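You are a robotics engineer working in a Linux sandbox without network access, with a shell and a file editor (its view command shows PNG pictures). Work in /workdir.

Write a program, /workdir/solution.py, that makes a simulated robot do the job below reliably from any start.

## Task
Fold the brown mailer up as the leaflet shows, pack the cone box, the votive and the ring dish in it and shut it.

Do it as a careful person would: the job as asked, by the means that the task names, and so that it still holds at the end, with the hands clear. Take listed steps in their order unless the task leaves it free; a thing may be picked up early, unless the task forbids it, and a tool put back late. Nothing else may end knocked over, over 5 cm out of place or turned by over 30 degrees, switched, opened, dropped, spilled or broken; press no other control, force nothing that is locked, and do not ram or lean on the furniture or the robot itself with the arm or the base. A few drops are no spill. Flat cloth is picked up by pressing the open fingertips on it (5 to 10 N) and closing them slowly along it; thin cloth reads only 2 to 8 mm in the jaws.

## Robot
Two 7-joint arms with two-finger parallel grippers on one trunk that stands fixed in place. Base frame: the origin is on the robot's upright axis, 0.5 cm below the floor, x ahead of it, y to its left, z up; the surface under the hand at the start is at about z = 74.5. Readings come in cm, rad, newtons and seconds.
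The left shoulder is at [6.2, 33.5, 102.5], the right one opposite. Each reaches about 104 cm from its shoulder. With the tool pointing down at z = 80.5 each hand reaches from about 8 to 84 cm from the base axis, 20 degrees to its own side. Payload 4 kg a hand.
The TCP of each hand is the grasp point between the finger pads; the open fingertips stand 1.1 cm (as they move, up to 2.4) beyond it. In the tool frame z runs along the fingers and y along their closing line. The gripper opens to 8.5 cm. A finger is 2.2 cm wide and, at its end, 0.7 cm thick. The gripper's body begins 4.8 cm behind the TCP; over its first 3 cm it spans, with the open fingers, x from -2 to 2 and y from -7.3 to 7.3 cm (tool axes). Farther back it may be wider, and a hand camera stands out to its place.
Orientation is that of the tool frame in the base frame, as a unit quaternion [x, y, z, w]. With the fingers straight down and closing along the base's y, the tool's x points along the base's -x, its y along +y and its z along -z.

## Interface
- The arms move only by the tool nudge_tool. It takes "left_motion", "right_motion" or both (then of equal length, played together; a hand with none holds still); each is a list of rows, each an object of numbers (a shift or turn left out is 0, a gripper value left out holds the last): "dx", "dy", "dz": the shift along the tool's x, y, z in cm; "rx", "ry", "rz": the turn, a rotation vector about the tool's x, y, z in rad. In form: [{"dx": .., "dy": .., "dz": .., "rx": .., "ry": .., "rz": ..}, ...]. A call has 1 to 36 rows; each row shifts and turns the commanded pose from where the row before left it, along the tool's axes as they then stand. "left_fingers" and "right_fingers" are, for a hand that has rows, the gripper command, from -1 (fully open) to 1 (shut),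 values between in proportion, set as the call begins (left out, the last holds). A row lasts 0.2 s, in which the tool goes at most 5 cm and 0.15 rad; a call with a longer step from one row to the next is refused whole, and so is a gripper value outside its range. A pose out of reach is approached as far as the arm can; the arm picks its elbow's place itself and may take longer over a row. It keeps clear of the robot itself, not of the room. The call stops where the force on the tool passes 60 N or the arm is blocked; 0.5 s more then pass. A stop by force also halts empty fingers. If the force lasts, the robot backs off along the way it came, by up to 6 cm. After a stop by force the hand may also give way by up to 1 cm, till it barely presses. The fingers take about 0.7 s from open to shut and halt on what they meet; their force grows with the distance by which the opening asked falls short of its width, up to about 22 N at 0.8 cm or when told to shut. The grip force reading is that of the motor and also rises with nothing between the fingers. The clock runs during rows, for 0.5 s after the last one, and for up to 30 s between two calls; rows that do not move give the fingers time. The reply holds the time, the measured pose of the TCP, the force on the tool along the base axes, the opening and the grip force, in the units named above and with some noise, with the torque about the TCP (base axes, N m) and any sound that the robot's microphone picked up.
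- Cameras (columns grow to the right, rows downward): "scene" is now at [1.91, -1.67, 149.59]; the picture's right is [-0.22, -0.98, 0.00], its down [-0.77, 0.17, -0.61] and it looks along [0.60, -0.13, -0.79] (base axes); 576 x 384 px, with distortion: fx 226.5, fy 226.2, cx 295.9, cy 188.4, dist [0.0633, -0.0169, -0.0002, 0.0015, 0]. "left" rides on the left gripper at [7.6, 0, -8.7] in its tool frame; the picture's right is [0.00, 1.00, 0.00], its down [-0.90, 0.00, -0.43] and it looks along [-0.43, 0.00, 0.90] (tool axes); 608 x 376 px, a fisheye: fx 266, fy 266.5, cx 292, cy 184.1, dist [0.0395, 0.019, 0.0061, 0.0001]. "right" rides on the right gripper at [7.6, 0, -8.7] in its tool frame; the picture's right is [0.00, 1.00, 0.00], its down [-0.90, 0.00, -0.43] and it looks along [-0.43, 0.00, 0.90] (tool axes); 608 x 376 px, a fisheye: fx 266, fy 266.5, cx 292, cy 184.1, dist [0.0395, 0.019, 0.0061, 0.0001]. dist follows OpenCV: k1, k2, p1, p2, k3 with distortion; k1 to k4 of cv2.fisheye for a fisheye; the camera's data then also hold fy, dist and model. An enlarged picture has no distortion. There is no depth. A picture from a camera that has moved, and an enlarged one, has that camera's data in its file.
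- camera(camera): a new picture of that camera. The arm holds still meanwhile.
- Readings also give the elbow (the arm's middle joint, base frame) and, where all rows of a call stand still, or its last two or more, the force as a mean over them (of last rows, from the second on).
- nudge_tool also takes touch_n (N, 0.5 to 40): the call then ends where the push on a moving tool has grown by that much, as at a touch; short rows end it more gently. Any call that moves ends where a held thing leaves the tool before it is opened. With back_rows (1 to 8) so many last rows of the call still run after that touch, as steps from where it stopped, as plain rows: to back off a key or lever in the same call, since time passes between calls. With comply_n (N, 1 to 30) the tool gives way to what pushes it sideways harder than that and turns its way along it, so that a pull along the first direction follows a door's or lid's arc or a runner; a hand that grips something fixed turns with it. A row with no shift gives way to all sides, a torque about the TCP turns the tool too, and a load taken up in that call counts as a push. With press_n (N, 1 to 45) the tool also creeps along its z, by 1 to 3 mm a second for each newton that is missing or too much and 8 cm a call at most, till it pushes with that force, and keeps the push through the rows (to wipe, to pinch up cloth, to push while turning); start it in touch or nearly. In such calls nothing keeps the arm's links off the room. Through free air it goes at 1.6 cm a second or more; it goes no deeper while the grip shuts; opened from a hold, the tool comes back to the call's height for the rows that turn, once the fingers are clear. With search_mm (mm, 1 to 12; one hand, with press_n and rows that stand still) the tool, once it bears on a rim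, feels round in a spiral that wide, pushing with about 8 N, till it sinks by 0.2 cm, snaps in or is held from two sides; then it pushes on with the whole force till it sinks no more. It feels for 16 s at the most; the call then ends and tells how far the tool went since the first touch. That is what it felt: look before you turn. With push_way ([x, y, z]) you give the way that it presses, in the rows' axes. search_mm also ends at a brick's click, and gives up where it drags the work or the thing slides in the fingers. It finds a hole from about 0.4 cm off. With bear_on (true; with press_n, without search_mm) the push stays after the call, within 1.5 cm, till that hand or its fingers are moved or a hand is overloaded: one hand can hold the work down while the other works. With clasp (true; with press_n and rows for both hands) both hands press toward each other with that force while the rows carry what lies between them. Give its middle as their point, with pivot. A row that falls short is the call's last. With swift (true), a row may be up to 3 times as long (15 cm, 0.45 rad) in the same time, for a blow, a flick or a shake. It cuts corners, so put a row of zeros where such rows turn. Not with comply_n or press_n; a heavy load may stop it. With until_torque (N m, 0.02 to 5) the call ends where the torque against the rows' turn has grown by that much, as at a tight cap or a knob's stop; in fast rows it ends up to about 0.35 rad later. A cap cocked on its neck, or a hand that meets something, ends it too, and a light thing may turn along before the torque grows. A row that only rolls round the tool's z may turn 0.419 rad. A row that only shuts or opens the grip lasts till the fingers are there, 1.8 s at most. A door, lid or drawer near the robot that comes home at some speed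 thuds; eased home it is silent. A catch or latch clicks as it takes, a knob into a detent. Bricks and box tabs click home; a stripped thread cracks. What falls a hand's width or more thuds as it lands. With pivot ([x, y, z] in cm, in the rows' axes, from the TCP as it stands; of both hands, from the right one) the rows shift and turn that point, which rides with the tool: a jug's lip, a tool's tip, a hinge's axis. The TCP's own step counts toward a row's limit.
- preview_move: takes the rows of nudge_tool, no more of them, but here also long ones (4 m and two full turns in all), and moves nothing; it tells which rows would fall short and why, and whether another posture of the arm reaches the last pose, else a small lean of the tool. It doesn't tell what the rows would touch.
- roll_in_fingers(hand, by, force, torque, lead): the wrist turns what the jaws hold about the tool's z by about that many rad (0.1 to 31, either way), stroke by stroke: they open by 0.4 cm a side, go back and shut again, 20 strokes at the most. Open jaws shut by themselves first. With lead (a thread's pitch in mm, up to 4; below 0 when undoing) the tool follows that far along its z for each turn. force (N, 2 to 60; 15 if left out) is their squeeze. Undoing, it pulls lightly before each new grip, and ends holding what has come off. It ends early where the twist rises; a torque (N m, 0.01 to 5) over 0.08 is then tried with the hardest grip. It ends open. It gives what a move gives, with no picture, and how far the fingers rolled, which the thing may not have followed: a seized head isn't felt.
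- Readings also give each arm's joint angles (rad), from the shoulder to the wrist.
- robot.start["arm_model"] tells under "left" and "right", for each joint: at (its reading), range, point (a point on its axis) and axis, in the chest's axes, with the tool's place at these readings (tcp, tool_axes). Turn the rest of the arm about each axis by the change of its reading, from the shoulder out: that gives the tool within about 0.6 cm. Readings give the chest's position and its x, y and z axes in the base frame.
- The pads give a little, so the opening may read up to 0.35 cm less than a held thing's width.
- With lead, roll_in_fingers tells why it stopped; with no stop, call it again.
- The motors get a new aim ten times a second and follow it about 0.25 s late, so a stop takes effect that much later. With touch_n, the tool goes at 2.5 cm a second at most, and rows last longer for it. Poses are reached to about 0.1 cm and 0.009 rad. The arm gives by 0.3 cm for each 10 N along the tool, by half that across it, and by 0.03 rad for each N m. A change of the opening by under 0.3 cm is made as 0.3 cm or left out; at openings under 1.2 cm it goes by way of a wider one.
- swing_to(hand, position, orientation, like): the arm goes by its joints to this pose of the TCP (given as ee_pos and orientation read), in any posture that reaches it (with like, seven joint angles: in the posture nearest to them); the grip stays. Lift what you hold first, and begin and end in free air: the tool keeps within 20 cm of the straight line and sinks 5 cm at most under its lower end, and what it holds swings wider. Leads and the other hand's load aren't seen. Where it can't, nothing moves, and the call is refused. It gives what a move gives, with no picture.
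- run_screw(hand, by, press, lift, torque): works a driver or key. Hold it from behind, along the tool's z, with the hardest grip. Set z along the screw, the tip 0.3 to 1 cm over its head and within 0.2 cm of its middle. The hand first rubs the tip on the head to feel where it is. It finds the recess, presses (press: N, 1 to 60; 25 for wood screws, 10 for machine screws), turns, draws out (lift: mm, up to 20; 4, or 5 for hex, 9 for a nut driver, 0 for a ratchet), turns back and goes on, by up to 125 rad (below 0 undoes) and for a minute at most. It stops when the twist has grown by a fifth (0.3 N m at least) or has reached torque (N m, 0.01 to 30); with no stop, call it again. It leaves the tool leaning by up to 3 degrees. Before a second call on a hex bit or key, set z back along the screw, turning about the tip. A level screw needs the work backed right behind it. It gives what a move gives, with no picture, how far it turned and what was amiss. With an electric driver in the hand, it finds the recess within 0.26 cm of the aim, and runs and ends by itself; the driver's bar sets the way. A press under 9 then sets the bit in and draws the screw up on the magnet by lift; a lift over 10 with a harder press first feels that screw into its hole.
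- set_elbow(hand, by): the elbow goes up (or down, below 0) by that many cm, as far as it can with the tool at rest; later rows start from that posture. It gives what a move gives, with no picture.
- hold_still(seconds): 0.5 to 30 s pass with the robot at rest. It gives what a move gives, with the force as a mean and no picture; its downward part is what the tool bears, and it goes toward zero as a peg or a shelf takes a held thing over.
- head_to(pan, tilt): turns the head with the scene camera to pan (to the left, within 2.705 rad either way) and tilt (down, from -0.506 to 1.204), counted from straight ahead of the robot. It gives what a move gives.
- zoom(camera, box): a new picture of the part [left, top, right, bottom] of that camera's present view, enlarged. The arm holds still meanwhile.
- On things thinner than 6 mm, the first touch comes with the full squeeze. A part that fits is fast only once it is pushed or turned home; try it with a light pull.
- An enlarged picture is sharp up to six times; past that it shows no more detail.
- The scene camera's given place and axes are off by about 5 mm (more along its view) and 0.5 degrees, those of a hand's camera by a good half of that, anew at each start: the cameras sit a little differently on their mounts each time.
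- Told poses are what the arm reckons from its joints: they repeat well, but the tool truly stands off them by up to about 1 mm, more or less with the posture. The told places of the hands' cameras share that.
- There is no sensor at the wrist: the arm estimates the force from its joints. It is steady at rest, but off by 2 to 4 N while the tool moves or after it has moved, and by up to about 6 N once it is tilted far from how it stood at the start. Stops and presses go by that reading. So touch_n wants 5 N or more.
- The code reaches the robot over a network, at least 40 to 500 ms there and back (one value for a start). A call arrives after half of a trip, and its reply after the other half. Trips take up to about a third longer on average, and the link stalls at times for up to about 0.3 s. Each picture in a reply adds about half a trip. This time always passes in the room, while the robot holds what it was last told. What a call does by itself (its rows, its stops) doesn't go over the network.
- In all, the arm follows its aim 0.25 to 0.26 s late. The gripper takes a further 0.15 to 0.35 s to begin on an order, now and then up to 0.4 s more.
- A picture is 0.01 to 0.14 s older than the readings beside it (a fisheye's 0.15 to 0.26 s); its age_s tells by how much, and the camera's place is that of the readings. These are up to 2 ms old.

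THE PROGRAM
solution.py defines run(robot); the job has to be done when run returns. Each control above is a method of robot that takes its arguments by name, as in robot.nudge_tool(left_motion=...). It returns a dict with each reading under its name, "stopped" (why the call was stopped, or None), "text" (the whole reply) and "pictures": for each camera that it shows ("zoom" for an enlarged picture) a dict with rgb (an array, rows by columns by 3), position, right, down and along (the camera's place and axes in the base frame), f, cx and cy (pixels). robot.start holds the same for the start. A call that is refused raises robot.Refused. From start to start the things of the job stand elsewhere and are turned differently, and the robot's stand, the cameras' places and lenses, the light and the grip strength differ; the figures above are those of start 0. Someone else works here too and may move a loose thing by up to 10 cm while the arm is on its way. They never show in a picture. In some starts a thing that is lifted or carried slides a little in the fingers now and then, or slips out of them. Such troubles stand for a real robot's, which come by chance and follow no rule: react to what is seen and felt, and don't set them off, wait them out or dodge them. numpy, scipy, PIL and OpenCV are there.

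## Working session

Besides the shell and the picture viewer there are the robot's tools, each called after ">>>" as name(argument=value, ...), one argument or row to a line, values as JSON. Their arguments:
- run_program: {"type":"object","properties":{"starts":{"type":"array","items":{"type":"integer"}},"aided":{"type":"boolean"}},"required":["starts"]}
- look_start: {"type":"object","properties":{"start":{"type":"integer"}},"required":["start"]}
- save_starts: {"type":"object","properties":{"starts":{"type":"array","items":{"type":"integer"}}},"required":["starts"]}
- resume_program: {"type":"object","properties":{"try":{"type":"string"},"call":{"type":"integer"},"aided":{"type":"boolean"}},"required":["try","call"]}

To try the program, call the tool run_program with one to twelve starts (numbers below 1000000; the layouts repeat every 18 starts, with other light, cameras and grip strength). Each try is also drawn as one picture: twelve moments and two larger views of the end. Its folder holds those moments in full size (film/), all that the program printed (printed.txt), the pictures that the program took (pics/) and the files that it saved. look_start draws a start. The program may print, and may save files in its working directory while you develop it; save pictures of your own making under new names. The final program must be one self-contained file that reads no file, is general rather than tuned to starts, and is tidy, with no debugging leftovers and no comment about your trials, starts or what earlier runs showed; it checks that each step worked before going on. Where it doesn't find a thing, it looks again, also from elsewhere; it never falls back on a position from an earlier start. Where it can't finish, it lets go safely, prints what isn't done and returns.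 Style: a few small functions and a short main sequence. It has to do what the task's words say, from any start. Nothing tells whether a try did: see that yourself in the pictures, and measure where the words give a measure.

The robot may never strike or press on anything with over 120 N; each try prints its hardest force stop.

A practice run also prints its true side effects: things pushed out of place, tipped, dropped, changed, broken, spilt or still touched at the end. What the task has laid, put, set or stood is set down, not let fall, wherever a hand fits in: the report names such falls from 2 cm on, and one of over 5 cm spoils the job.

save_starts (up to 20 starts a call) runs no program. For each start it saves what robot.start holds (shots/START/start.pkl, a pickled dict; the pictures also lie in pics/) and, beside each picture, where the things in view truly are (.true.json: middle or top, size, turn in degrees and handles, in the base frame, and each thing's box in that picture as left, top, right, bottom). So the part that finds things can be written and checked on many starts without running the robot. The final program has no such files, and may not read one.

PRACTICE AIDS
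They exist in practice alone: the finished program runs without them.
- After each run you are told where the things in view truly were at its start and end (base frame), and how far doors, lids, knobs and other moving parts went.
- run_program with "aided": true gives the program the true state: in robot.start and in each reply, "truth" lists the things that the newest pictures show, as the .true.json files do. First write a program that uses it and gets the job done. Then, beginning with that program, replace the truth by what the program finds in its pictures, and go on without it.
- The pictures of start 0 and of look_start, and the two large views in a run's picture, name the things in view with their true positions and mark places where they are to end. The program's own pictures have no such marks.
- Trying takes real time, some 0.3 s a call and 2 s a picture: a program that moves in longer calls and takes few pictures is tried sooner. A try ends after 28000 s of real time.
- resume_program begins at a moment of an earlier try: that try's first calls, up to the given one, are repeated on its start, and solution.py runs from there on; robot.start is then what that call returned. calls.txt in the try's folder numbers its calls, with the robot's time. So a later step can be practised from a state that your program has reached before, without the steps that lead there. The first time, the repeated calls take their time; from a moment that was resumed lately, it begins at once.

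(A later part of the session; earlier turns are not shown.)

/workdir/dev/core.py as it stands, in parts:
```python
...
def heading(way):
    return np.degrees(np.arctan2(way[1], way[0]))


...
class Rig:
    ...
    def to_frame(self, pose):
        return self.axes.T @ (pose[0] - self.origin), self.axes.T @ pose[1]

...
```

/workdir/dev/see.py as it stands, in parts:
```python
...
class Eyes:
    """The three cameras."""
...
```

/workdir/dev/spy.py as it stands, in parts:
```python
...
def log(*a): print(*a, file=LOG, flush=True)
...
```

```bash
cd /workdir && cat dev/fold.py
```

```text
# ---------------------------------------------------------------- folding

CREASE_TIME = 5.0
LEANS = 0, -8, 8, -16, -24, -32
HINGE_Z, WALL_U, WALL_V, EAR_V, HEIGHT, EAR = 0.15, 6.15, 9.58, 9.25, 6.11, 5.55


def outward(hand, **lean):
    """Fingers closing along u, the camera on the hand's own side."""
    return tool(180 + 90 * SIDE[hand], **lean)


def park(rig, hand, ahead=0):
    """Takes a hand aside, from where its camera sees the mailer and that side of the table."""
    side = SIDE[hand]
    places = [[tips_at((ahead + u, v * side, rig.travel + 2), tool(180 - 90 * side, u, (v - 10) * side))]
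              for v in (22, 17) for u in (0, -8, 8, -16)]
    rig.reach(hand, 0, *rig.roomy(hand, places, 3))


def hold_down(rig, hand):
    """Pins the flat blank to the table with both fingertips."""
    side = SIDE[hand]
    pins = [[tips_at((7.5, 1.8 * side, 1.4), turn(Z, a * side) @ outward(hand, v=25 * side), 8)] for a in (0, 15, 30)]
    rig.reach(hand, 8, *rig.roomy(hand, pins))
    if not rig.touch(hand, -1.5 * Z):
        raise Trouble("the blank was not felt")
    rig.bear(hand, 40)


def hold_wall(rig, hand, u, v, axes, top=(0, 0, 0)):
    """Holds the mailer by an upright panel, whose top may stand off its foot, and presses it on the table."""
    way = [tips_at(point, axes, 0.3) for point in (vec(u, v, 5) + top, (u, v, 2.8), (u, v, 1.3))]
    rig.reach(hand, 3.5, *way)
    rig.move(hand, way[1])
    rig.grip(hand, 1.3)
    rig.move(hand, way[2])
    rig.touch(hand, -1.5 * Z)
    rig.pinch(hand)
    rig.bear(hand, 30)


def let_go(rig, hand, gap=None):
    if rig.holder and rig.holder[0] == hand:
        rig.ride(None)
    rig.move(hand, rig.pose(hand))
    if gap:
        rig.grip(hand, gap)
    rig.rise(hand)


def on_flap(hinge, out, degrees, radius):
    """A point on the back of a flap that is raised by this angle."""
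    a = np.radians(degrees)
    return hinge + radius * (np.cos(a) * out + np.sin(a) * Z) + HINGE_Z * (np.sin(a) * out - np.cos(a) * Z)


def pry(rig, hand, hinge, out, length, newtons, then):
    """Lifts a flat flap by its edge with the side of the shut fingers, so that it stays partly up."""
    def finger(degrees, off, up=0.0):
        return tips_at(on_flap(hinge, out, degrees, length) + off * out + up * Z, then[0][1], 0, -out)

    rig.reach(hand, 0, finger(0, 0.9, 0.7), *then[::4])
    idle = rig.force(hand)
    rig.touch(hand, -1.3 * Z)
    table, bite = max(-0.15, rig.tip(hand)[2]), 0.15
    rig.move(hand, finger(0, 0.7, table + 0.06), finger(0, -bite, table + 0.06), step=0.15)
    length = (rig.tip(hand, -out) - hinge) @ out
    rig.move(hand, finger(0, 0.15, table + 0.06), finger(0, 0.1, table - 0.12), finger(0, -bite, table - 0.08), step=0.1)
    for _ in range(8):
        missing = newtons - (rig.force(hand) - idle) @ out
        log('  edge %.2f z %.2f bite %.2f missing %.1f' % ((rig.tip(hand, -out) - hinge) @ out - length, rig.tip(hand)[2] - table, bite, missing))
        if missing < 1.5:
            break
        bite += min(0.5, missing / 20)
        rig.move(hand, finger(0, -bite, table - 0.05), step=0.1)
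    rig.move(hand, *[finger(a, -bite - 0.35 * min(1, a / 15), table) for a in 52 * np.linspace(0.1, 1, 20) ** 2])
    rig.wait(1.5)
    rig.move(hand, finger(42, 1.3), finger(20, 1.2))


def behind(hinge, out, length, axes, degrees):
    """The shut fingers pushing on the back of a flap that is raised by this angle."""
    if degrees < 90:
        point = on_flap(hinge, out, degrees, length - 0.25) - np.interp(degrees, [50, 90], [1.5, 1.0]) * Z
    else:
        point = on_flap(hinge, out, degrees, length - 1.2)
    return tips_at(point, axes, 0, -out)


def crease(rig, hand, way, out):
    """Follows a flap round, holds it there till the crease has set, and lets it back."""
    rig.move(hand, shifted(way[0], 1.4 * out), *way)
    rig.wait(CREASE_TIME)
    back = way[:len(way) // 3:-2]
    rig.move(hand, *back, shifted(back[-1], 1.5 * out))
    rig.rise(hand)


def fold_front_wall(rig, hand):
    side = SIDE[hand]
    way = [behind(vec(-WALL_U, 6.5 * side, HINGE_Z), -X, HEIGHT, tool(180, v=10 * side), a) for a in range(20, 143, 4)]
    pry(rig, hand, vec(-WALL_U, 2.1 * side, HINGE_Z), -X, HEIGHT, 18, way)
    crease(rig, hand, way, -X)


def fold_front_ear(rig, hand):
    """Sweeps an ear of the standing front wall round into the box, creases it and sets the wall up again."""
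    side = SIDE[hand]

    def finger(degrees):
        a = np.radians(degrees)
        axes = tool(90 + 90 * side, -15 * np.cos(a), 15 * side * max(0, np.sin(a)))
        return tips_at((-6.5 + 4.7 * np.sin(a), side * (EAR_V + 4.7 * np.cos(a)), 2), axes)

    way = [finger(a) for a in range(-60, 136, 5)]
    rig.reach(hand, 0, *way[::3])
    rig.move(hand, *way)
    rig.wait(CREASE_TIME)
    rig.move(hand, *way[:20:-2])
    rig.reach(hand, 0, tips_at((-9.5, 6 * side, 5), tool(180), 0, X))
    rig.shift(hand, 3.2 * X)
    rig.shift(hand, -2.5 * X, step=0.15)
    rig.rise(hand)


def fold_back_ear(rig, hand):
    out = SIDE[hand] * Y
    hinge = vec(8.8, 0, HINGE_Z) + EAR_V * out
    way = rig.roomy(hand, [[behind(hinge, out, EAR, outward(hand, u=lean), a) for a in range(20, 157, 4)] for lean in LEANS])
    pry(rig, hand, hinge, out, EAR, 6, way)
    crease(rig, hand, way, out)


def crease_side(rig, hand):
    """Pries a side's inner wall off the table and creases the outer wall, which then stands half up."""
    out, axes = SIDE[hand] * Y, tool(270)
    hinge = vec(-1.0, 0, HINGE_Z) + WALL_V * out
    way = [behind(hinge, out, np.interp(a, [70, 100], [12.57, 11.7]), axes, a) for a in range(10, 103, 4)]
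    pry(rig, hand, hinge + 6.3 * out, out, 6.27, 10, way)
    crease(rig, hand, way, out)


def raise_back_wall(rig, hand):
    """Takes the back wall by the corner of its ear and stands it up."""
    def grasp(degrees, lean):
        point = vec(WALL_U, SIDE[hand] * EAR_V, HINGE_Z) + turn(Y, -degrees) @ vec(3.8, 0, 5.0)
        axes = tool(0, u=lean + 15 - degrees / 4.5)
        return tips_at(point + 0.6 * axes[:, 2], axes)

    way = rig.roomy(hand, [[grasp(a, lean) for a in range(0, 89, 2)] for lean in LEANS])
    rig.reach(hand, 3, *way[::11])
    rig.pinch(hand)
    rig.move(hand, *way)
    rig.touch(hand, vec(-0.8, 0, -1.2), 8)
    rig.shift(hand, vec(0.4, 0, 0.5))
    rig.travel = 27


def roll_side(rig, hand):
    """Stands a side's outer wall up, rolls its inner wall over the ears and presses its tabs home with the palm."""
    side = SIDE[hand]

    def finger(u, v, z, gap, lean):
        return tips_at((u, side * v, z), tool(0, u=-lean), gap, side * Y)

    over = [finger(0, v, z, 5.8, 15) for v, z in ((19, 8.4), (11, 8.0), (8, 7.8), (6.2, 7.4), (5.7, 6.5), (5.7, 5.5))]
    closing = (0, 5.4, 5.2, 4.8, 15), (0, 5.4, 3.6, 4.1, 15), (1, 6.4, 2.6, 3.2, 20), (3.5, 7.4, 2.2, 2.2, 36), (3.5, 8.2, 1.8, 1.4, 36)
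    pinch, away = finger(3.5, 8.55, 1.5, 1.4, 36), finger(0, 7.7, 8, 3, 15)
    rig.reach(hand, 5.8, *over, finger(*closing[1]), pinch, away)
    rig.move(hand, *over, step=0.7)
    for u, v, z, gap, lean in closing:
        rig.move(hand, finger(u, v, z, gap, lean), step=0.7)
        rig.grip(hand, gap)
    rig.move(hand, pinch, step=0.3)
    rig.grip(hand, 0.65)
    heard = ""
    for _ in range(14):
        rig.shift(hand, -0.3 * Z, step=0.2)
        heard += rig.state["text"]
        if rig.force(hand)[2] > (42 if "click" in heard else 50):
            break
    if "click" not in heard:
        raise Trouble(f"the {hand} side's tabs did not click home")
    rig.grip(hand, 0)
    rig.wait(3)
    rig.move(hand, rig.pose(hand))
    rig.grip(hand, 3)
    rig.move(hand, away)


LID_HINGE, LID = vec(6.2, 0, 6.26), 12.1
FLAP_HINGE = vec(6.45, 0, 18.15)


def fold_flap(rig, hand):
    """Turns the tuck flap over by its side edge, then squeezes it against the lid."""
    def grasp(degrees, v=5.9):
        R = turn(Y, -degrees)
        return tips_at(FLAP_HINGE + R @ vec(0, v, 3.8), R @ tool(270, v=80))

    rig.reach(hand, 4, tips_at((6, 14, 27), outward(hand, v=30)), grasp(0, 12), grasp(0), grasp(60), grasp(120), grasp(70, 12))
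    rig.move(hand, grasp(0, 12), grasp(0))
    rig.pinch(hand)
    rig.move(hand, *[grasp(a) for a in range(5, 121, 5)])
    rig.wait(3)
    rig.move(hand, *[grasp(a) for a in range(110, 69, -10)])
    rig.grip(hand, 3)
    rig.move(hand, grasp(70, 12), tips_at((4, 12, 27), outward(hand, v=25)))

    def finger(ahead, up, gap):
        return tips_at(FLAP_HINGE + (-ahead, 3, up), outward(hand, v=25), gap, X)

    rig.reach(hand, 6, finger(4.2, 3, 6), finger(0, -4, 0))
    for ahead, up, gap in ((4.2, -2.2, 6), (3.8, -2.6, 4.5), (3, -3.6, 4.5), (2.2, -3.8, 3), (1.8, -4, 2.6)):
        rig.move(hand, finger(ahead, up, gap), step=0.7)
        rig.grip(hand, gap)
    rig.wait(CREASE_TIME)
    rig.move(hand, finger(3.5, -4, 6), finger(4.2, -2, 6), finger(4.2, 2, 6), step=0.5, **{hand + "_fingers": -0.4})
    rig.travel = 21.5


def fold_wing(rig, hand):
    """Sweeps a wing of the standing lid round until it lies against the lid."""
    side = SIDE[hand]

    def finger(degrees):
        u, v = np.interp(degrees, [60, 110, 175], [9, -5, -30]), np.interp(degrees, [60, 140], [14, 26])
        point = vec(6.3, 8.5 * side, 8.6) + turn(Z, side * degrees) @ vec(1.25, 2.6 * side, 0)
        return tips_at(point, tool(180 + side * min(degrees, 115), u, side * v))

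    way = [finger(a) for a in range(-30, 176, 5)]
    rig.reach(hand, 0, tips_at((10, 11 * side, 19), tool(180 - 30 * side, -5, 14 * side)), *way[::5], way[19])
    rig.move(hand, *way)
    rig.wait(CREASE_TIME)
    rig.move(hand, *way[:18:-2])
    rig.rise(hand)


def shut_lid(rig, hand):
    """Tips the lid forward by its ridge, then presses it down with one finger while the other steers the flap in."""
    axes = outward(hand, v=8 * SIDE[hand])

    def straddle(degrees, gap):
        return tips_at(LID_HINGE + turn(Y, -degrees) @ vec(HINGE_Z, 0, 5.5), axes, gap, -X)

    ridge = [tips_at(LID_HINGE + turn(Y, -a) @ vec(0.1, 0, 11.2), axes, 1.6) for a in range(0, 61, 2)]
    rig.reach(hand, 1.6, shifted(ridge[0], 2 * Z), straddle(30, 7), straddle(90, 8.5))
    rig.move(hand, *ridge, step=0.5)
    rig.wait(CREASE_TIME)
    rig.grip(hand, 7)
    rig.move(hand, shifted(straddle(32, 7), 2 * Z))
    for degrees, gap in ((32, 7), (40, 7), (50, 6.5), (60, 6.5), (66, 6.5), (72, 6.5), (75, 7.2), (78, 7.9), (81, 8.5), (90, 8.5)):
        rig.move(hand, straddle(degrees, gap), step=0.4)
        rig.grip(hand, gap)
    for _ in range(10):
        if rig.force(hand)[2] < 32:
            rig.shift(hand, -0.4 * Z, step=0.2)
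    rig.wait(CREASE_TIME)
    let_go(rig, hand)
```

```bash
cd /workdir && cat dev/pack.py dev/main.py
```

```text
# ---------------------------------------------------------------- packing

Good = namedtuple("Good", "shape slot rim leans gap")
GOODS = (Good(RING_DISH, (2.6, -4.2), 2.4, (35, 26, 44), 2.2), Good(VOTIVE, (2.8, 4.2), -2.25, (35, 26, 44), 2.4),
         Good(CONE_BOX, (-2.5, 0), 0, (13,), 8.5))
Plan = namedtuple("Plan", "hand pose grasp gap path")
MAILER_BLOCKS = ((-6.4, -9.8, 0), (6.5, 9.8, 6.5)), ((5.5, -13.6, 8), (7, 13.6, 24))
LANE, CARRY = 22.0, 8.5


def grasp_at(pose, grasp):
    return pose[0] + pose[1] @ grasp[0], pose[1] @ grasp[1]


def clears_mailer(path):
    balls = np.array([p + Arm.HAND[:, :3] @ R.T for p, R in in_steps([path], 2.0)[0]])
    return all((np.linalg.norm(balls - np.clip(balls, *block), axis=2) > Arm.HAND[:, 3]).all() for block in MAILER_BLOCKS)


def ways_in(good, lane, spots):
    """Grasps, openings and the way on from beside the box: into the thing's slot, or else to a handier spot on the table."""
    (u, v), gap, last = good.slot, good.gap, good.leans[0]
    v += good.rim
    steps = (-2.5, lane, CARRY, 13), (-2.5, v, CARRY, 13), ((2 * u - 2.5) / 3, v, 1.4, last), (u, v, 0.9, last)
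    way = [tips_at((u, v, z + 1.1), tool(180, u=-lean), gap) for u, v, z, lean in steps]
    for lean in good.leans:
        yield tips_at((0, good.rim, 1.1), tool(180, u=-lean), gap), gap, way
    for lean, spin, (u, v) in product((10, -15, 30, 50), (0, 90, -90), spots):
        grasp = tips_at((0, 0, 1.1), turn(Z, spin) @ tool(180, u=-lean), 5.5)
        yield grasp, 8.5, [shifted(grasp, point) for point in ((u, lane, CARRY), (u, v, CARRY), (u, v, 0.9))]


def plans(good, point, yaw, spots):
    """Ways to fetch a thing round the lid, the plainest first."""
    yaws = sorted((yaw + np.arange(0, 360, good.shape.symmetry) + 180) % 360 - 180, key=abs)
    hands = sorted(SIDE, key=lambda hand: -point[1] * SIDE[hand])
    for both_sides in zip(*[ways_in(good, SIDE[hand] * LANE, spots) for hand in hands]):
        for (grasp, gap, way), hand, a in product(both_sides, hands, yaws):
            pose = point, turn(Z, a)
            low = grasp_at(pose, grasp)
            path = [low, shifted(low, CARRY * Z), shifted(low, vec(0, way[0][0][1] - low[0][1], CARRY)), *way]
            if abs(a) < 135 and clears_mailer(path[:4 if len(way) > 3 else 6]):
                yield Plan(hand, pose, grasp, gap, path)


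def pick(rig, eyes, shape, plan):
    """Goes over a thing, looks at it closely and takes it unless it has moved off."""
    hand, path = plan.hand, plan.path
    rig.reach(hand, plan.gap, *path[3:0:-1], *path)
    rig.move(hand, path[2], path[1])
    pose, count = eyes.fit(eyes.look(hand), shape, rig.to_base(plan.pose))
    point, R = rig.to_frame(pose)
    log('  close look', point, heading(R[:, 0]), count, 'planned', plan.pose[0], heading(plan.pose[1][:, 0]))
    if count > 15 and np.linalg.norm(point - plan.pose[0]) < 1.5:
        grasp = grasp_at((point, plan.pose[1] if shape is VOTIVE else R), plan.grasp)
        rig.move(hand, shifted(grasp, 2.4 * Z))
        rig.touch(hand, -2.4 * Z, step=0.3)
    rig.grip(hand, 0)


def put(rig, plan):
    """Carries what the hand holds along its way and sets it down; an empty hand stops short."""
    hand, path = plan.hand, plan.path
    for part in (path[1:4], path[4:5], path[5:]):
        rig.move(hand, *part, step=1.5)
        if rig.gap(hand) < 0.15:
            return
    rig.touch(hand, -1.4 * Z)
    rig.grip(hand, min(8.5, rig.gap(hand) + 1.2))
    rig.shift(hand, -3 * path[-1][1][:, 2], step=1)
    rig.move(hand, path[4])


# ---------------------------------------------------------------- the job

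SPOTS = (-3, -17), (-3, 17), (10, -22), (10, 22), (-13, 0)
WORK_SPOT, WORK_PLAY = vec(53, -4, 5), vec(2, 5, 5)
WORK_ROOM = np.array([(0, 4, 10), (0, -4, 10), (7, 7, 8), (7, -7, 8), (3, 12, 5), (-3, 12, 5), (-1, -21, 5.5)])


def find(rig, eyes, shape, views):
    """The pose of a thing in the base frame; where the views lack it, the hands go and look from elsewhere."""
    for ahead in (0, 14, -12, None):
        pose, score = search(views, shape, rig.origin[2])
        log('  search', shape.name, pose[0], '%.2f' % score)
        if score > 0.4:
            return eyes.fit(views, shape, pose, height=3 * (shape is BLANK))[0]
        if ahead is None:
            raise Trouble(f"the {shape.name} was not found")
        for hand in SIDE:
            park(rig, hand, ahead)
        views = eyes.look()


def survey(rig, eyes):
    """Finds the wall and the blank, and sets the cameras right by the blank's outline."""
    rig.travel, rig.wall = 20, find_wall(eyes.first, rig.origin[2])
    for hand in SIDE:
        rig.unwind(hand)
    rig.origin, rig.axes = find(rig, eyes, BLANK, eyes.first)
    views = []
    for hand in SIDE:
        park(rig, hand)
    for hand in SIDE:
        rig.reach(hand, 0, tips_at((2, 4 * SIDE[hand], 16), outward(hand, v=15 * SIDE[hand])))
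        views += eyes.look(hand)
        park(rig, hand)
    views += eyes.look()
    rig.origin, rig.axes = eyes.fit(views, BLANK, find(rig, eyes, BLANK, views), height=1, mounts=1)[0]
    rig.travel, rig.wall = 11, find_wall(eyes.first + views, rig.origin[2])
    return eyes.first + views


def work_spot(rig, views):
    """The pose nearest to where both arms work best that leaves room round the box."""
    points = grid(0.5, rig.origin[2])
    cells = lambda places: np.moveaxis((places - points[0, 0])[..., :2] / 0.5, -1, 0)
    blank = cells(placed(1.06 * BLANK.outline, (rig.origin, rig.axes)))
    free = cv2.fillPoly(np.uint8(bare(views, points)), [np.int32(blank[::-1].T.round())], 1)
    clearance = 0.5 * ndimage.distance_transform_edt(ndimage.median_filter(free, 5))

    def cost(spot):
        around = ndimage.map_coordinates(clearance, cells(placed(WORK_ROOM[:, :2], (spot * (1, 1, 0), turn(Z, spot[2])))), order=1)
        return np.sum(((spot - WORK_SPOT) / WORK_PLAY) ** 2) + 3 * np.sum(np.minimum(0, around - WORK_ROOM[:, 2]) ** 2)

    x, y, yaw = min(np.mgrid[40:66, -30:30, -20:40:5].reshape(3, -1).T, key=cost)
    return vec(x, y, rig.origin[2]), turn(Z, yaw)


def slide(rig, hand, pose):
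    """Draws the held mailer over the table to a pose in the base frame."""
    rig.bear(hand, 15)
    (position, axes), (shift, R) = rig.to_frame(rig.aim[hand]), rig.to_frame(pose)
    rig.move(hand, (shift * (1, 1, 0) + R @ position, R @ axes), step=0.5)
    rig.bear(hand, 30)


def fold(rig, eyes, step, hand, spot, camera=None):
    """Does a fold until no card shows at a spot where the panel was before."""
    for _ in range(3):
        step(rig, hand)
        points = vec(1, SIDE[hand], 1) * spot + np.outer(np.linspace(-0.6, 0.6, 5), Y)
        card = eyes.look(camera or hand)[0].shows(points, CARD).mean()
        log('  check %s %.2f' % (step.__name__, card))
        if card < 0.6:
            return
    raise Trouble(f"{step.__name__} did not work on the {hand}")


def fold_flat(rig, eyes):
    """The folds that are made on the flat blank."""
    hold_down(rig, "right")
    fold(rig, eyes, fold_front_wall, "left", (-11, 3, 0))
    fold(rig, eyes, fold_front_ear, "left", (-6.9, 13, 2.5))
    fold(rig, eyes, fold_back_ear, "left", (9, 13, 0))
    fold(rig, eyes, crease_side, "left", (0, 21, 0))
    park(rig, "left")
    let_go(rig, "right")
    park(rig, "right")
    hold_down(rig, "left")
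    fold(rig, eyes, fold_back_ear, "right", (9, 13, 0))
    let_go(rig, "left")


def fold_sides(rig, eyes, spot):
    hold_wall(rig, "left", -WALL_U, 3, outward("left", v=15), -X)
    raise_back_wall(rig, "right")
    let_go(rig, "left", 3.5)
    hold_wall(rig, "left", 2.2, EAR_V, tool(0, u=-12))
    let_go(rig, "right", 3)
    park(rig, "right")
    slide(rig, "left", spot)
    fold(rig, eyes, fold_front_ear, "right", (-6.9, 13, 2.5))
    fold(rig, eyes, crease_side, "right", (0, 21, 0))
    roll_side(rig, "right")
    hold_wall(rig, "right", -2.2, -EAR_V, tool(180, u=-14))
    let_go(rig, "left", 3)
    roll_side(rig, "left")
    let_go(rig, "right", 3)


def measure(rig, eyes):
    """Parks both hands and takes the box's pose anew."""
    for hand in SIDE:
        park(rig, hand)
    views = eyes.look()
    pose, count = eyes.fit(views, BOX, (rig.origin, rig.axes))
    log('  box', rig.to_frame(pose)[0], heading(rig.to_frame(pose)[1][:, 0]), count)
    if count > 40:
        rig.origin, rig.axes = pose
    return views


def fold_lid(rig, eyes):
    for hand in SIDE:
        holder = OTHER[hand]
        hold_wall(rig, holder, -WALL_U, 5.3 * SIDE[holder], outward(holder, v=14 * SIDE[holder]))
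        if hand == "left":
            fold(rig, eyes, fold_flap, hand, (6.45, 0, 21), "scene")
        fold(rig, eyes, fold_wing, hand, (6.3, 12.3, 13), "scene")
        let_go(rig, holder, 3)
        measure(rig, eyes)


def pack(rig, eyes, good):
    """Brings a thing into the box, looking anew before and after each go."""
    for _ in range(7):
        views = measure(rig, eyes)
        point, R = rig.to_frame(find(rig, eyes, good.shape, views))
        if abs(point[0]) < WALL_U and abs(point[1]) < EAR_V:
            return
        spots = [spot for spot in SPOTS if bare(views, placed(regular(12, 4) + spot, (rig.origin, rig.axes))).all()]
        for plan in plans(good, point, heading(R[:, 0]), spots):
            if rig.route(plan.hand, plan.path[3:0:-1] + plan.path)[1] > 0.3:
                pick(rig, eyes, good.shape, plan)
                put(rig, plan)
                break
    raise Trouble(f"the {good.shape.name} is not in the box")


def job(rig, eyes):
    spot = work_spot(rig, survey(rig, eyes))
    log('spot', spot[0], heading(spot[1][:, 0]))
    fold_flat(rig, eyes)
    fold_sides(rig, eyes, spot)
    for good in GOODS:
        pack(rig, eyes, good)
    fold_lid(rig, eyes)
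    shut_lid(rig, "right")
```

```bash
cd /workdir && cat dev/spy.py dev/dry.py dev/dry2.py; cat dev/d18 dev/b dev/l dev/k tmp/d7.py
```

```text
ARM_MODEL={'left': {'at': [0.35064, 0.42167, -0.35605, 1.3467, 0.14504, 1.39871, 2.43945], 'range': [[-3.05433, 3.05433], [-2.19911, 2.19911], [-3.05433, 3.05433], [0.03491, 2.53073], [-3.05433, 3.05433], [-2.04204, 2.04204], [-3.05433, 3.05433]], 'point': [[6.0, 33.0, -12.84], [6.18, 33.5, 0.0], [14.49, 31.15, 19.2], [22.18, 27.7, 38.48], [37.45, 13.93, 35.0], [45.41, 7.17, 33.19], [45.39, 7.15, 16.44]], 'axis': [[0.0, 0.0, -1.0], [0.3435, 0.9391, 0.0], [0.3844, -0.1406, 0.9124], [0.6207, 0.771, -0.1427], [0.7517, -0.6369, -0.1712], [0.6464, 0.763, -0.0003], [-0.0003, -0.0002, -1.0]], 'slides': [False, False, False, False, False, False, False], 'tcp': [45.39, 7.15, 2.24], 'tool_axes': [[-1.0, 0.0007, 0.0003], [0.0007, 1.0, -0.0002], [-0.0003, -0.0002, -1.0]]}, 'right': {'at': [0.63862, 0.41801, 1.27444, 1.50325, -0.39811, 1.51599, -2.50961], 'range': [[-3.05433, 3.05433], [-2.19911, 2.19911], [-3.05433, 3.05433], [0.03491, 2.53073], [-3.05433, 3.05433], [-2.04204, 2.04204], [-3.05433, 3.05433]], 'point': [[6.0, -33.0, -12.84], [6.32, -33.43, 0.0], [13.56, -28.85, 19.23], [20.75, -23.28, 38.2], [37.86, -35.12, 36.77], [46.39, -41.37, 36.17], [46.37, -41.35, 19.43]], 'axis': [[0.0, 0.0, 1.0], [-0.5961, 0.8029, 0.0], [-0.326, -0.242, -0.9139], [0.5277, 0.7555, -0.3883], [-0.8046, 0.5911, 0.0567], [0.592, 0.8059, -0.0013], [0.0023, 0.0, 1.0]], 'slides': [False, False, False, False, False, False, False], 'tcp': [46.33, -41.35, 5.22], 'tool_axes': [[-1.0, 0.0016, 0.0023], [0.0016, 1.0, 0.0], [-0.0023, 0.0, -1.0]]}}
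import sys, time, traceback, json
np.set_printoptions(precision=2, suppress=True, linewidth=200)
LOG = open('log.txt', 'w'); JL = open('joints.txt', 'w')
def log(*a): print(*a, file=LOG, flush=True)
def f1(v, n=1): return ','.join(f'{x:.{n}f}'.replace('-0.0','0.0') if n==1 else f'{x:.{n}f}' for x in v)
class Spy:
    def __init__(s, robot, n=0):
        s._r = robot; s.start = dict(robot.start); s.start.setdefault('arm_model', ARM_MODEL); s.Refused = robot.Refused; s.n = n; s.rig = None
        s.T = {t['name']: t for t in s.start.get('truth') or []}; s.shown = {}; s.scene = s.start['pictures'].get('scene')
        if 'left_ee_pos' not in s.start: s.start.update(s.hold_still(seconds=0.5))
    def __getattr__(s, name):
        def call(**k):
            fr = [f for f in traceback.extract_stack() if f.name not in ('call','move','move_both','touch','shift','grip','bear','wait','swing','rise','reach','<lambda>')][-1]
            try: r = getattr(s._r, name)(**k)
            except s.Refused as e:
                log('REFUSED', name, fr.name, str(e)[:300]); raise
            s.n += 1
            now = {t['name']: t for t in r.get('truth') or []}; s.T.update(now)
            if 'left_ee_pos' in r and s.rig:
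                g = s.rig; old = g.state; g.state = r
                hs = [h for h in SIDE if h + '_motion' in k or k.get('hand') == h] or list(SIDE)
                A = {''.join(w[0] for w in n[13:].split()): round(t['now']) for n, t in sorted(now.items()) if 'now' in t}
                m = now.get('brown mailer')
                if m: A['M'] = f1(np.round(g.axes.T @ (np.array(m['centre']) - g.origin) * 4) / 4) + f"y{round(m['yaw'] + 90 - np.degrees(np.arctan2(g.axes[1,0], g.axes[0,0])))}t{m['tilt']}"
                ch = {a: b for a, b in A.items() if s.shown.get(a, 0) != b}; s.shown.update(A)
                tag = {'nudge_tool': 'T' if 'touch_n' in k else 'P' if 'press_n' in k else 'G' if any(h + '_fingers' in k for h in SIDE) else '', 'swing_to': 'S', 'hold_still': 'W'}.get(name, name)
                log(f"{s.n} {fr.name} {tag}", *[f"{h[0]}[{f1(g.tip(h))}]w{g.gap(h):.2f} F[{f1(g.force(h),0)}]" for h in hs], *[f'{a}={b}' for a, b in ch.items()])
                print(s.n, fr.name, tag, *[f"{h[0]} {f1(r[h+'_joint angles'],2)} e {f1(r[h+'_elbow'],0)}" for h in SIDE], file=JL, flush=True)
                g.state = old
                extra = [l for l in r['text'].split('\n') if not l.startswith(('time_s', 'left_', 'right_', 'chest', 'head', 'left joints', 'right joints', 'truth', 'stops so far', 'hardest press')) and 'changed by as much' not in l and 'mean' not in l]
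                if extra: log('   !', ' | '.join(extra)[:220])
            return r
        return call
def true_frame(g):
    T = g.robot.T; m = T['brown mailer']; c = np.array(m['centre'], float); a = m['yaw'] + 90
    g.origin = vec(c[0], c[1], T['votive']['foot_top_z'][0] if not g.origin[2] else g.origin[2]); g.axes = turn(Z, a)
def begin(robot, n=0):
    spy = Spy(robot, n); g = Rig(spy); spy.rig = g
    if spy.T: true_frame(g)
    return g
def shot(g, at=(0, 0, 3), half=20):
    s = g.robot
    if s.scene is None: s.scene = s.camera(camera='scene')['pictures']['scene']
    c = s.scene; d = g.origin + g.axes @ np.array(at, float) - c['position']; zc = d @ c['along']
    x, y, w = c['cx'] + c['f'] * (d @ c['right']) / zc, c['cy'] + c['f'] * (d @ c['down']) / zc, c['f'] * half / zc
    s.zoom(camera='scene', box=[int(x - w), int(y - w / 1.5), int(x + w), int(y + w / 1.5)])
def run(robot):
    g = begin(robot, N0)
    try: trial(g)
    except Exception: log(traceback.format_exc()[-700:])
"""kinematic stand-in for the robot"""
import pickle, json, glob, sys, time
src = ''.join(open(f'/workdir/dev/{n}.py').read() for n in ('core','see','fold','pack','main') if glob.glob(f'/workdir/dev/{n}.py'))
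exec(compile(src,'src','exec'))
np.set_printoptions(precision=2, suppress=True, linewidth=200)
def log(*a): pass
def truth(n):
    T={}
    for f in glob.glob(f'/workdir/shots/{n}/pics/*.true.json'):
        d=json.load(open(f)); d=d if isinstance(d,list) else d.get('things',d)
        for t in d: T[t['name']]=t
    return T
class Dry:
    class Refused(Exception): pass
    def __init__(s,n):
        s.start=pickle.load(open(f'/workdir/shots/{n}/start.pkl','rb')); s.st={k:v for k,v in s.start.items()}
        s.arms={h:Arm(s.start['arm_model'][h],vec(*s.start['chest position'])) for h in SIDE}; s.st['text']='click'; s.st['stopped']=None; s.rig=None; s.worst=99
    def put(s,h,p,R,q):
        s.st[h+'_ee_pos']=list(p); s.st[h+'_orientation']=list(Rotation.from_matrix(R).as_quat()); s.st[h+'_joint angles']=list(q)
    def nudge_tool(s,**k):
        s.st['stopped']=None
        for h in SIDE:
            if h+'_fingers' in k: s.st[h+'_gripper_width']=max(0.2,4.25*(1-k[h+'_fingers']))
            rs=k.get(h+'_motion',[])
            if 'touch_n' in k: rs=rs[:int(len(rs)*0.55)]; s.st['stopped']='force'
            for r in rs:
                p=vec(*s.st[h+'_ee_pos']); R=Rotation.from_quat(s.st[h+'_orientation']).as_matrix()
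                d=[r.get(a,0) for a in ('dx','dy','dz','rx','ry','rz')]
                p=p+R@d[:3]; R=R@Rotation.from_rotvec(d[3:]).as_matrix()
                q,m=s.arms[h].solve((p,R),np.array([s.st[h+'_joint angles']]),3)
                s.put(h,p,R,q[0])
                w=s.rig.room(h,q)[0] if m[0]<0.02 else -20
                if w<s.worst:
                    import traceback
                    s.worst=w; s.why='/'.join([f.name for f in traceback.extract_stack()][-6:-3])+'.'+h[0]+' '+str(min(parts(s.rig,h,q).items(),key=lambda kv:np.ravel(kv[1])[0]))
        return dict(s.st)
    def swing_to(s,hand,position,orientation,like):
        s.st['stopped']=None; s.put(hand,position,Rotation.from_quat(orientation).as_matrix(),like); return dict(s.st)
    def hold_still(s,seconds): s.st['stopped']=None; return dict(s.st)
def parts(g,hand,joints):
    arm, other = g.arms[hand], OTHER[hand]
    balls, others = arm.balls(joints), g.arms[other].balls(g.joints(other))[0]
    x, y, z = balls.transpose(2, 0, 1)
    D=cdist(balls.reshape(-1, 3), others) - Arm.RADII
    gaps = dict(wall=balls @ g.wall[0] - g.wall[1], mast=np.hypot(x + 2, y) - 8, bar=np.maximum(x - 14, z - 90), other=D.min(1).reshape(x.shape) - 1)
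    out={k:(round((v-Arm.RADII).min(),1),int((v-Arm.RADII).argmin())) for k,v in gaps.items()}
    out['other']+=(int(D[out['other'][1]].argmin()),)
    out['play']=round(25*arm.play(joints)[0],1); return {k:tuple(map(float,v)) if isinstance(v,tuple) else float(v) for k,v in out.items()}
def explain(g,hand,path):
    route,room=g.route(hand,path); print('room',room)
    arm=g.arms[hand]; q=route[-1:]
    for j in route: print(' swing',j,parts(g,hand,j[None]))
    for i,pose in enumerate(in_steps([[g.to_base(p) for p in path]],4.0)[0]):
        q,m=arm.solve(pose,q,2)
        if i%3==0: print(' path',q[0],m.round(3),parts(g,hand,q))
def setup(n):
    r=Dry(n); g=Rig(r); r.rig=g; T=truth(n); m=T['brown mailer']
    g.origin=vec(*m['centre'][:2],T['votive']['foot_top_z'][0]); g.axes=turn(Z,m['yaw']+90); g.T=T
    return g
def explain_rows(g,hand,path):
    arm=g.arms[hand]; q=g.joints(hand)
    for i,pose in enumerate(in_steps([[g.to_base(p) for p in [g.pose(hand),*path]]],4.0)[0]):
        q,m=arm.solve(pose,q,2)
        if i%2==0: print(' rows',q[0],m.round(3),parts(g,hand,q))

_reach=Rig.reach
VERB=[0]
def reach(self,hand,gap,*path):
    try: _reach(self,hand,gap,*path)
    except Trouble:
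        if VERB[0]: explain(self,hand,[self.above(path[0]),*path,self.above(path[-1])])
        raise
Rig.reach=reach
def from_run(g,run,call=None):
    L=open(f'/workdir/runs/{run}/joints.txt').read().strip().split('\n')
    w=(L[-1] if call is None else [l for l in L if l.startswith(f'{call} ')][0]).split()
    for h in SIDE:
        q=np.array([[float(x) for x in w[w.index(h[0])+1].split(',')]]); _,_,p,R=g.arms[h].shape(q); g.robot.put(h,p[0],R[0],q[0])
    g.state=dict(g.robot.st); g.aim={h:g.reading(h) for h in SIDE}
exec(open('/workdir/dev/dry.py').read())
import traceback
R=[]; THR=1.5; ROOMS=[]
def reach(self, hand, gap, *path):
    self.rise(hand); self.grip(hand, gap)
    full=[self.above(path[0]), *path, self.above(path[-1])]
    route, room = self.route(hand, path); st=traceback.extract_stack(); name=st[-2].name if st[-2].name!='pry' else st[-3].name
    ROOMS.append((room,name.replace('fold_','')+'.'+hand[0]))
    if room<THR:
        arm=self.arms[hand]; q=route[-1:]; W=[(v if not isinstance(v,tuple) else v[0],'S'+k,v) for j in route for k,v in parts(self,hand,j[None]).items()]
        for pose in in_steps([[self.to_base(p) for p in full]],4.0)[0]:
            q,m=arm.solve(pose,q,2); W+=[(v if not isinstance(v,tuple) else v[0],k,v) for k,v in parts(self,hand,q).items()]+([(-20,'miss',float(m[0].round(2)))] if m[0]>0.05 else [])
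        R.append(f"{ROOMS[-1][1]} {room:.1f} {min(W,key=lambda w:w[0])[1:]};".replace('.0,',',').replace("'",''))
    for joints, position, axes in zip(route, *self.arms[hand].shape(route)[2:]):
        self.take(self.robot.swing_to(hand=hand, position=position.tolist(), like=joints.tolist(), orientation=Rotation.from_matrix(axes).as_quat().tolist()))
        self.aim[hand] = self.reading(hand)
    self.move(hand, path[0])
Rig.reach=reach
#!/bin/bash
cd /workdir; export OMP_NUM_THREADS=1; python3 tmp/d7.py 0 1 2 3 4 5 6 7 8 > tmp/o0 2>&1 & python3 tmp/d7.py 9 10 11 12 13 14 15 16 17 > tmp/o1 2>&1; wait; cat tmp/o0 tmp/o1 | sed 's/\. / /g; s/\.\]/]/g; s/\[ */[/g; s/  */ /g'
#!/bin/bash
# b trial [first call number]
cd /workdir; { cat dev/core.py dev/see.py dev/fold.py dev/pack.py dev/main.py dev/spy.py dev/$1.py 2>/dev/null; echo; echo "N0=${2:-0}"; } > solution.py; python3 -m py_compile solution.py
#!/bin/bash
# l [run[_start]]
if [ -z "$1" ]; then n=$(ls /workdir/runs | cut -d_ -f1 | sort -n | tail -1); else n=$(printf %03d $((10#$1))); fi
for d in /workdir/runs/${n}_start${2:-*}; do echo $d; cat $d/log.txt; done
#!/bin/bash
/workdir/dev/l "$@" | grep -E '=|^ |Trouble|REF|Error|runs/' | grep -v -E '^ +(File|~|\^|try:|raise)' | cut -c1-210
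exec(open('/workdir/dev/dry2.py').read()); THR=1
def find(g,e,shape,views):
    if shape is BLANK: return g.true
    t=g.T[shape.name]; return vec(*t['centre'][:2],g.origin[2]),turn(Z,t['yaw']+90*(shape is CONE_BOX))
Eyes.look=lambda s,*c: s.first
Eyes.fit=lambda s,v,sh,pose,**k:(pose,99)
def fold(rig,eyes,step,hand,*a): step(rig,hand)
_put,_pick=put,pick
def pick(g,e,shape,plan): g.cur=shape; return _pick(g,e,shape,plan) or True
def put(g,plan):
    _put(g,plan); P,Q=plan.path[-1]; Q=Q@plan.grasp[1].T; P=P-Q@plan.grasp[0]; p,Rr=g.to_base((P,Q)); g.T[g.cur.name]=dict(centre=p,yaw=heading(Rr[:,0])-90*(g.cur is CONE_BOX))
    R.append(f'[{g.cur.name[:4]} {plan.hand[0]} {plan.pose[0][:2].round()} y{heading(plan.pose[1][:,0]):.0f} l{np.degrees(np.arccos(-plan.grasp[1][2,2])):.0f}'+(f' STAGE {P[:2].round()}]' if len(plan.path)==6 else ']'))
_bare=bare; _plans=plans; LAST=[]
def plans(*a): LAST[:]=a; return _plans(*a)
def cause(self,hand,path):
    route, room = self.route(hand, path); arm=self.arms[hand]; q=route[-1:]; W=[(v if not isinstance(v,tuple) else v[0],'S'+k,v) for j in route for k,v in parts(self,hand,j[None]).items()]
    for i,pose in enumerate(in_steps([[self.to_base(p) for p in [self.above(path[0]), *path, self.above(path[-1])]]],4.0)[0]):
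        q,m=arm.solve(pose,q,2); W+=[(v if not isinstance(v,tuple) else v[0],k+str(i),v) for k,v in parts(self,hand,q).items()]+([(-99+i,'miss'+str(i),0)] if m[0]>0.05 else [])
    w=min(W,key=lambda w:w[0]); return f"{room:.0f}{w[1]}"+(f"b{w[2][1]:.0f}" if isinstance(w[2],tuple) else '')
for n in map(int,sys.argv[1:]):
    g=setup(n); g.true=g.origin.copy(),g.axes.copy(); T0=dict(g.T); R.clear(); t=time.time()
    def bare(views,P):
        L=(P-g.true[0])@g.true[1]
        return _bare(views,P) if P.ndim>2 else _bare(views,P)|np.array([cv2.pointPolygonTest(np.float32(1.08*BLANK.outline),(float(a),float(b)),False)>0 for a,b,_ in L])|np.any([(np.linalg.norm((P-T0[x.shape.name]['centre'])[:,:2],axis=1)<4.6)&(g.T[x.shape.name] is not T0[x.shape.name]) for x in GOODS],0)
    try: job(g,Eyes(g.robot))
    except Trouble as x: 
        P=list(_plans(*LAST)); R.append(f'FAIL {x} {LAST[1][:2].round()} y{LAST[2]:.0f} spots {len(LAST[3])} plans {len(P)}: '+' '.join(f"{p.hand[0]}{len(p.path)}:{cause(g,p.hand,p.path[3:0:-1]+p.path)}" for p in P[:10]))
    print(n,g.true[0][:2].round(),'>',g.origin[:2].round(),round(heading(g.axes[:,0])),*R,'worst %.1f %s'%(g.robot.worst,g.robot.why) if g.robot.worst<0 else '',flush=True)
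```

```bash
cd /workdir && cat > dev/t7.py <<'EOF'
_survey = survey
def survey(rig, eyes):
    true = rig.origin.copy(), rig.axes.copy(); true[0][2] = rig.robot.T['votive']['foot_top_z'][0] if 'votive' in rig.robot.T else 0
    v = _survey(rig, eyes)
    log('   survey off', rig.to_frame(true)[0], heading(rig.to_frame(true)[1][:, 0]), 'origin', rig.origin, 'wall', rig.wall)
    log('   mounts', (eyes.mounts * [1,1,1,57,57,57]).round(2).tolist())
    return v
def trial(g):
    job(g, Eyes(g.robot))
EOF
dev/b t7 && echo built
```

```text
built
```

>>> run_program(
  starts=[0],
  aided=true,
)

```text
start 0: the program ran to its end; ended at 511 s after 193 calls; force stops 0; side effects: mailer is still touched; mailer back is still touched; picture: runs/067_start0/film.png
truly, at the start (base frame, cm): brown mailer middle [46.7, -16.1, 74.7], turned -86.0 degrees; cone box middle [60.7, -36.4, 75.5], turned -120.0 degrees; brown mailer inside top [47.1, -16.1, 74.8], turned -86.0 degrees; votive middle [53.0, 10.9, 75.6], turned -176.0 degrees; ring dish middle [70.8, -34.3, 75.4], turned 152.0 degrees; drain pin middle [47.6, 18.8, 77.3], turned -89.0 degrees; drain pin middle [42.8, 18.7, 77.3], turned -89.0 degrees; brown mailer left inner wall middle [45.2, 3.2, 74.7], turned to 0.0 degrees (shut 90.0, open 0.0); drain pin middle [52.4, 18.9, 77.3], turned -89.0 degrees; brown mailer left wall top middle [45.5, -0.1, 74.7], turned to 0.0 degrees (shut 90.0, open 0.0); pin block middle [47.6, 18.8, 75.6], turned -89.0 degrees; brown mailer left outer wall middle [45.7, -3.5, 74.7], turned to 0.0 degrees (shut 90.0, open 0.0); brown mailer left back ear middle [54.8, -3.5, 74.7], turned to 0.0 degrees (shut 90.0, open 0.0); brown mailer left front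 ear middle [36.7, -4.8, 74.7], turned to -0.0 degrees (shut 90.0, open 0.0); brown mailer right inner wall middle [48.1, -35.4, 74.7], turned to 0.0 degrees (shut 90.0, open 0.0); planter core middle [45.4, 26.2, 76.7], turned 91.0 degrees
truly, at the end (base frame, cm): brown mailer middle [47.6, -16.4, 74.7], turned -86.0 degrees; cone box middle [60.7, -36.4, 75.5], turned -120.0 degrees; brown mailer inside top [48.0, -16.3, 74.8], turned -86.0 degrees; votive middle [53.0, 10.9, 75.6], turned -176.0 degrees; ring dish middle [70.8, -34.3, 75.4], turned 152.0 degrees; brown mailer back wall middle [56.8, -15.7, 74.7], turned to -0.0 degrees (shut 90.0, open 0.0); brown mailer left back ear middle [56.1, -6.8, 77.4], turned to 96.4 degrees (shut 90.0, open 0.0); brown mailer right back ear middle [57.3, -24.7, 77.4], turned to 96.1 degrees (shut 90.0, open 0.0); brown mailer lid middle [65.9, -15.1, 74.7], turned to 0.0 degrees (shut 90.0, open 0.0); brown mailer left outer wall middle [46.8, -4.4, 76.5], turned to 37.1 degrees (shut 90.0, open 0.0); brown mailer left front ear middle [43.0, -7.4, 78.0], turned to 90.3 degrees (shut 90.0, open 0.0); brown mailer left lid wing middle [65.2, -4.4, 74.7], turned to 0.1 degrees (shut 90.0, open 0.0); brown mailer front wall middle [41.0, -16.8, 77.6], turned to 79.5 degrees (shut 90.0, open 0.0); brown mailer left wall top middle [46.7, -1.7, 78.6], turned to 1.3 degrees (shut 90.0, open 0.0); brown mailer right outer wall middle [48.5, -29.0, 74.7], turned to 0.0 degrees (shut 90.0, open 0.0); brown mailer right wall top middle [48.7, -32.4, 74.7], turned to 0.0 degrees (shut 90.0, open 0.0)
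truly, parts that move: brown mailer left inner wall turns from 90 (shut) to 0 (open) degrees: 0 at the start, 0 to 61 on the way, 33.6 at the end; brown mailer left wall top turns from 90 (shut) to 0 (open) degrees: 0 at the start, 0 to 12.2 on the way, 1.3 at the end; brown mailer left outer wall turns from 90 (shut) to 0 (open) degrees: 0 at the start, 0 to 69.6 on the way, 37.1 at the end; brown mailer left back ear turns from 90 (shut) to 0 (open) degrees: 0 at the start, 0 to 164.4 on the way, 96.4 at the end; brown mailer left front ear turns from 90 (shut) to 0 (open) degrees: -0 at the start, -3.7 to 154.4 on the way, 90.3 at the end; brown mailer right inner wall turns from 90 (shut) to 0 (open) degrees: 0 at the start, 0 to 0 on the way, -0 at the end; brown mailer right wall top turns from 90 (shut) to 0 (open) degrees: 0 at the start, 0 to 0 on the way, 0 at the end; brown mailer right back ear turns from 90 (shut) to 0 (open) degrees: 0 at the start, 0 to 161.1 on the way, 96.1 at the end
```

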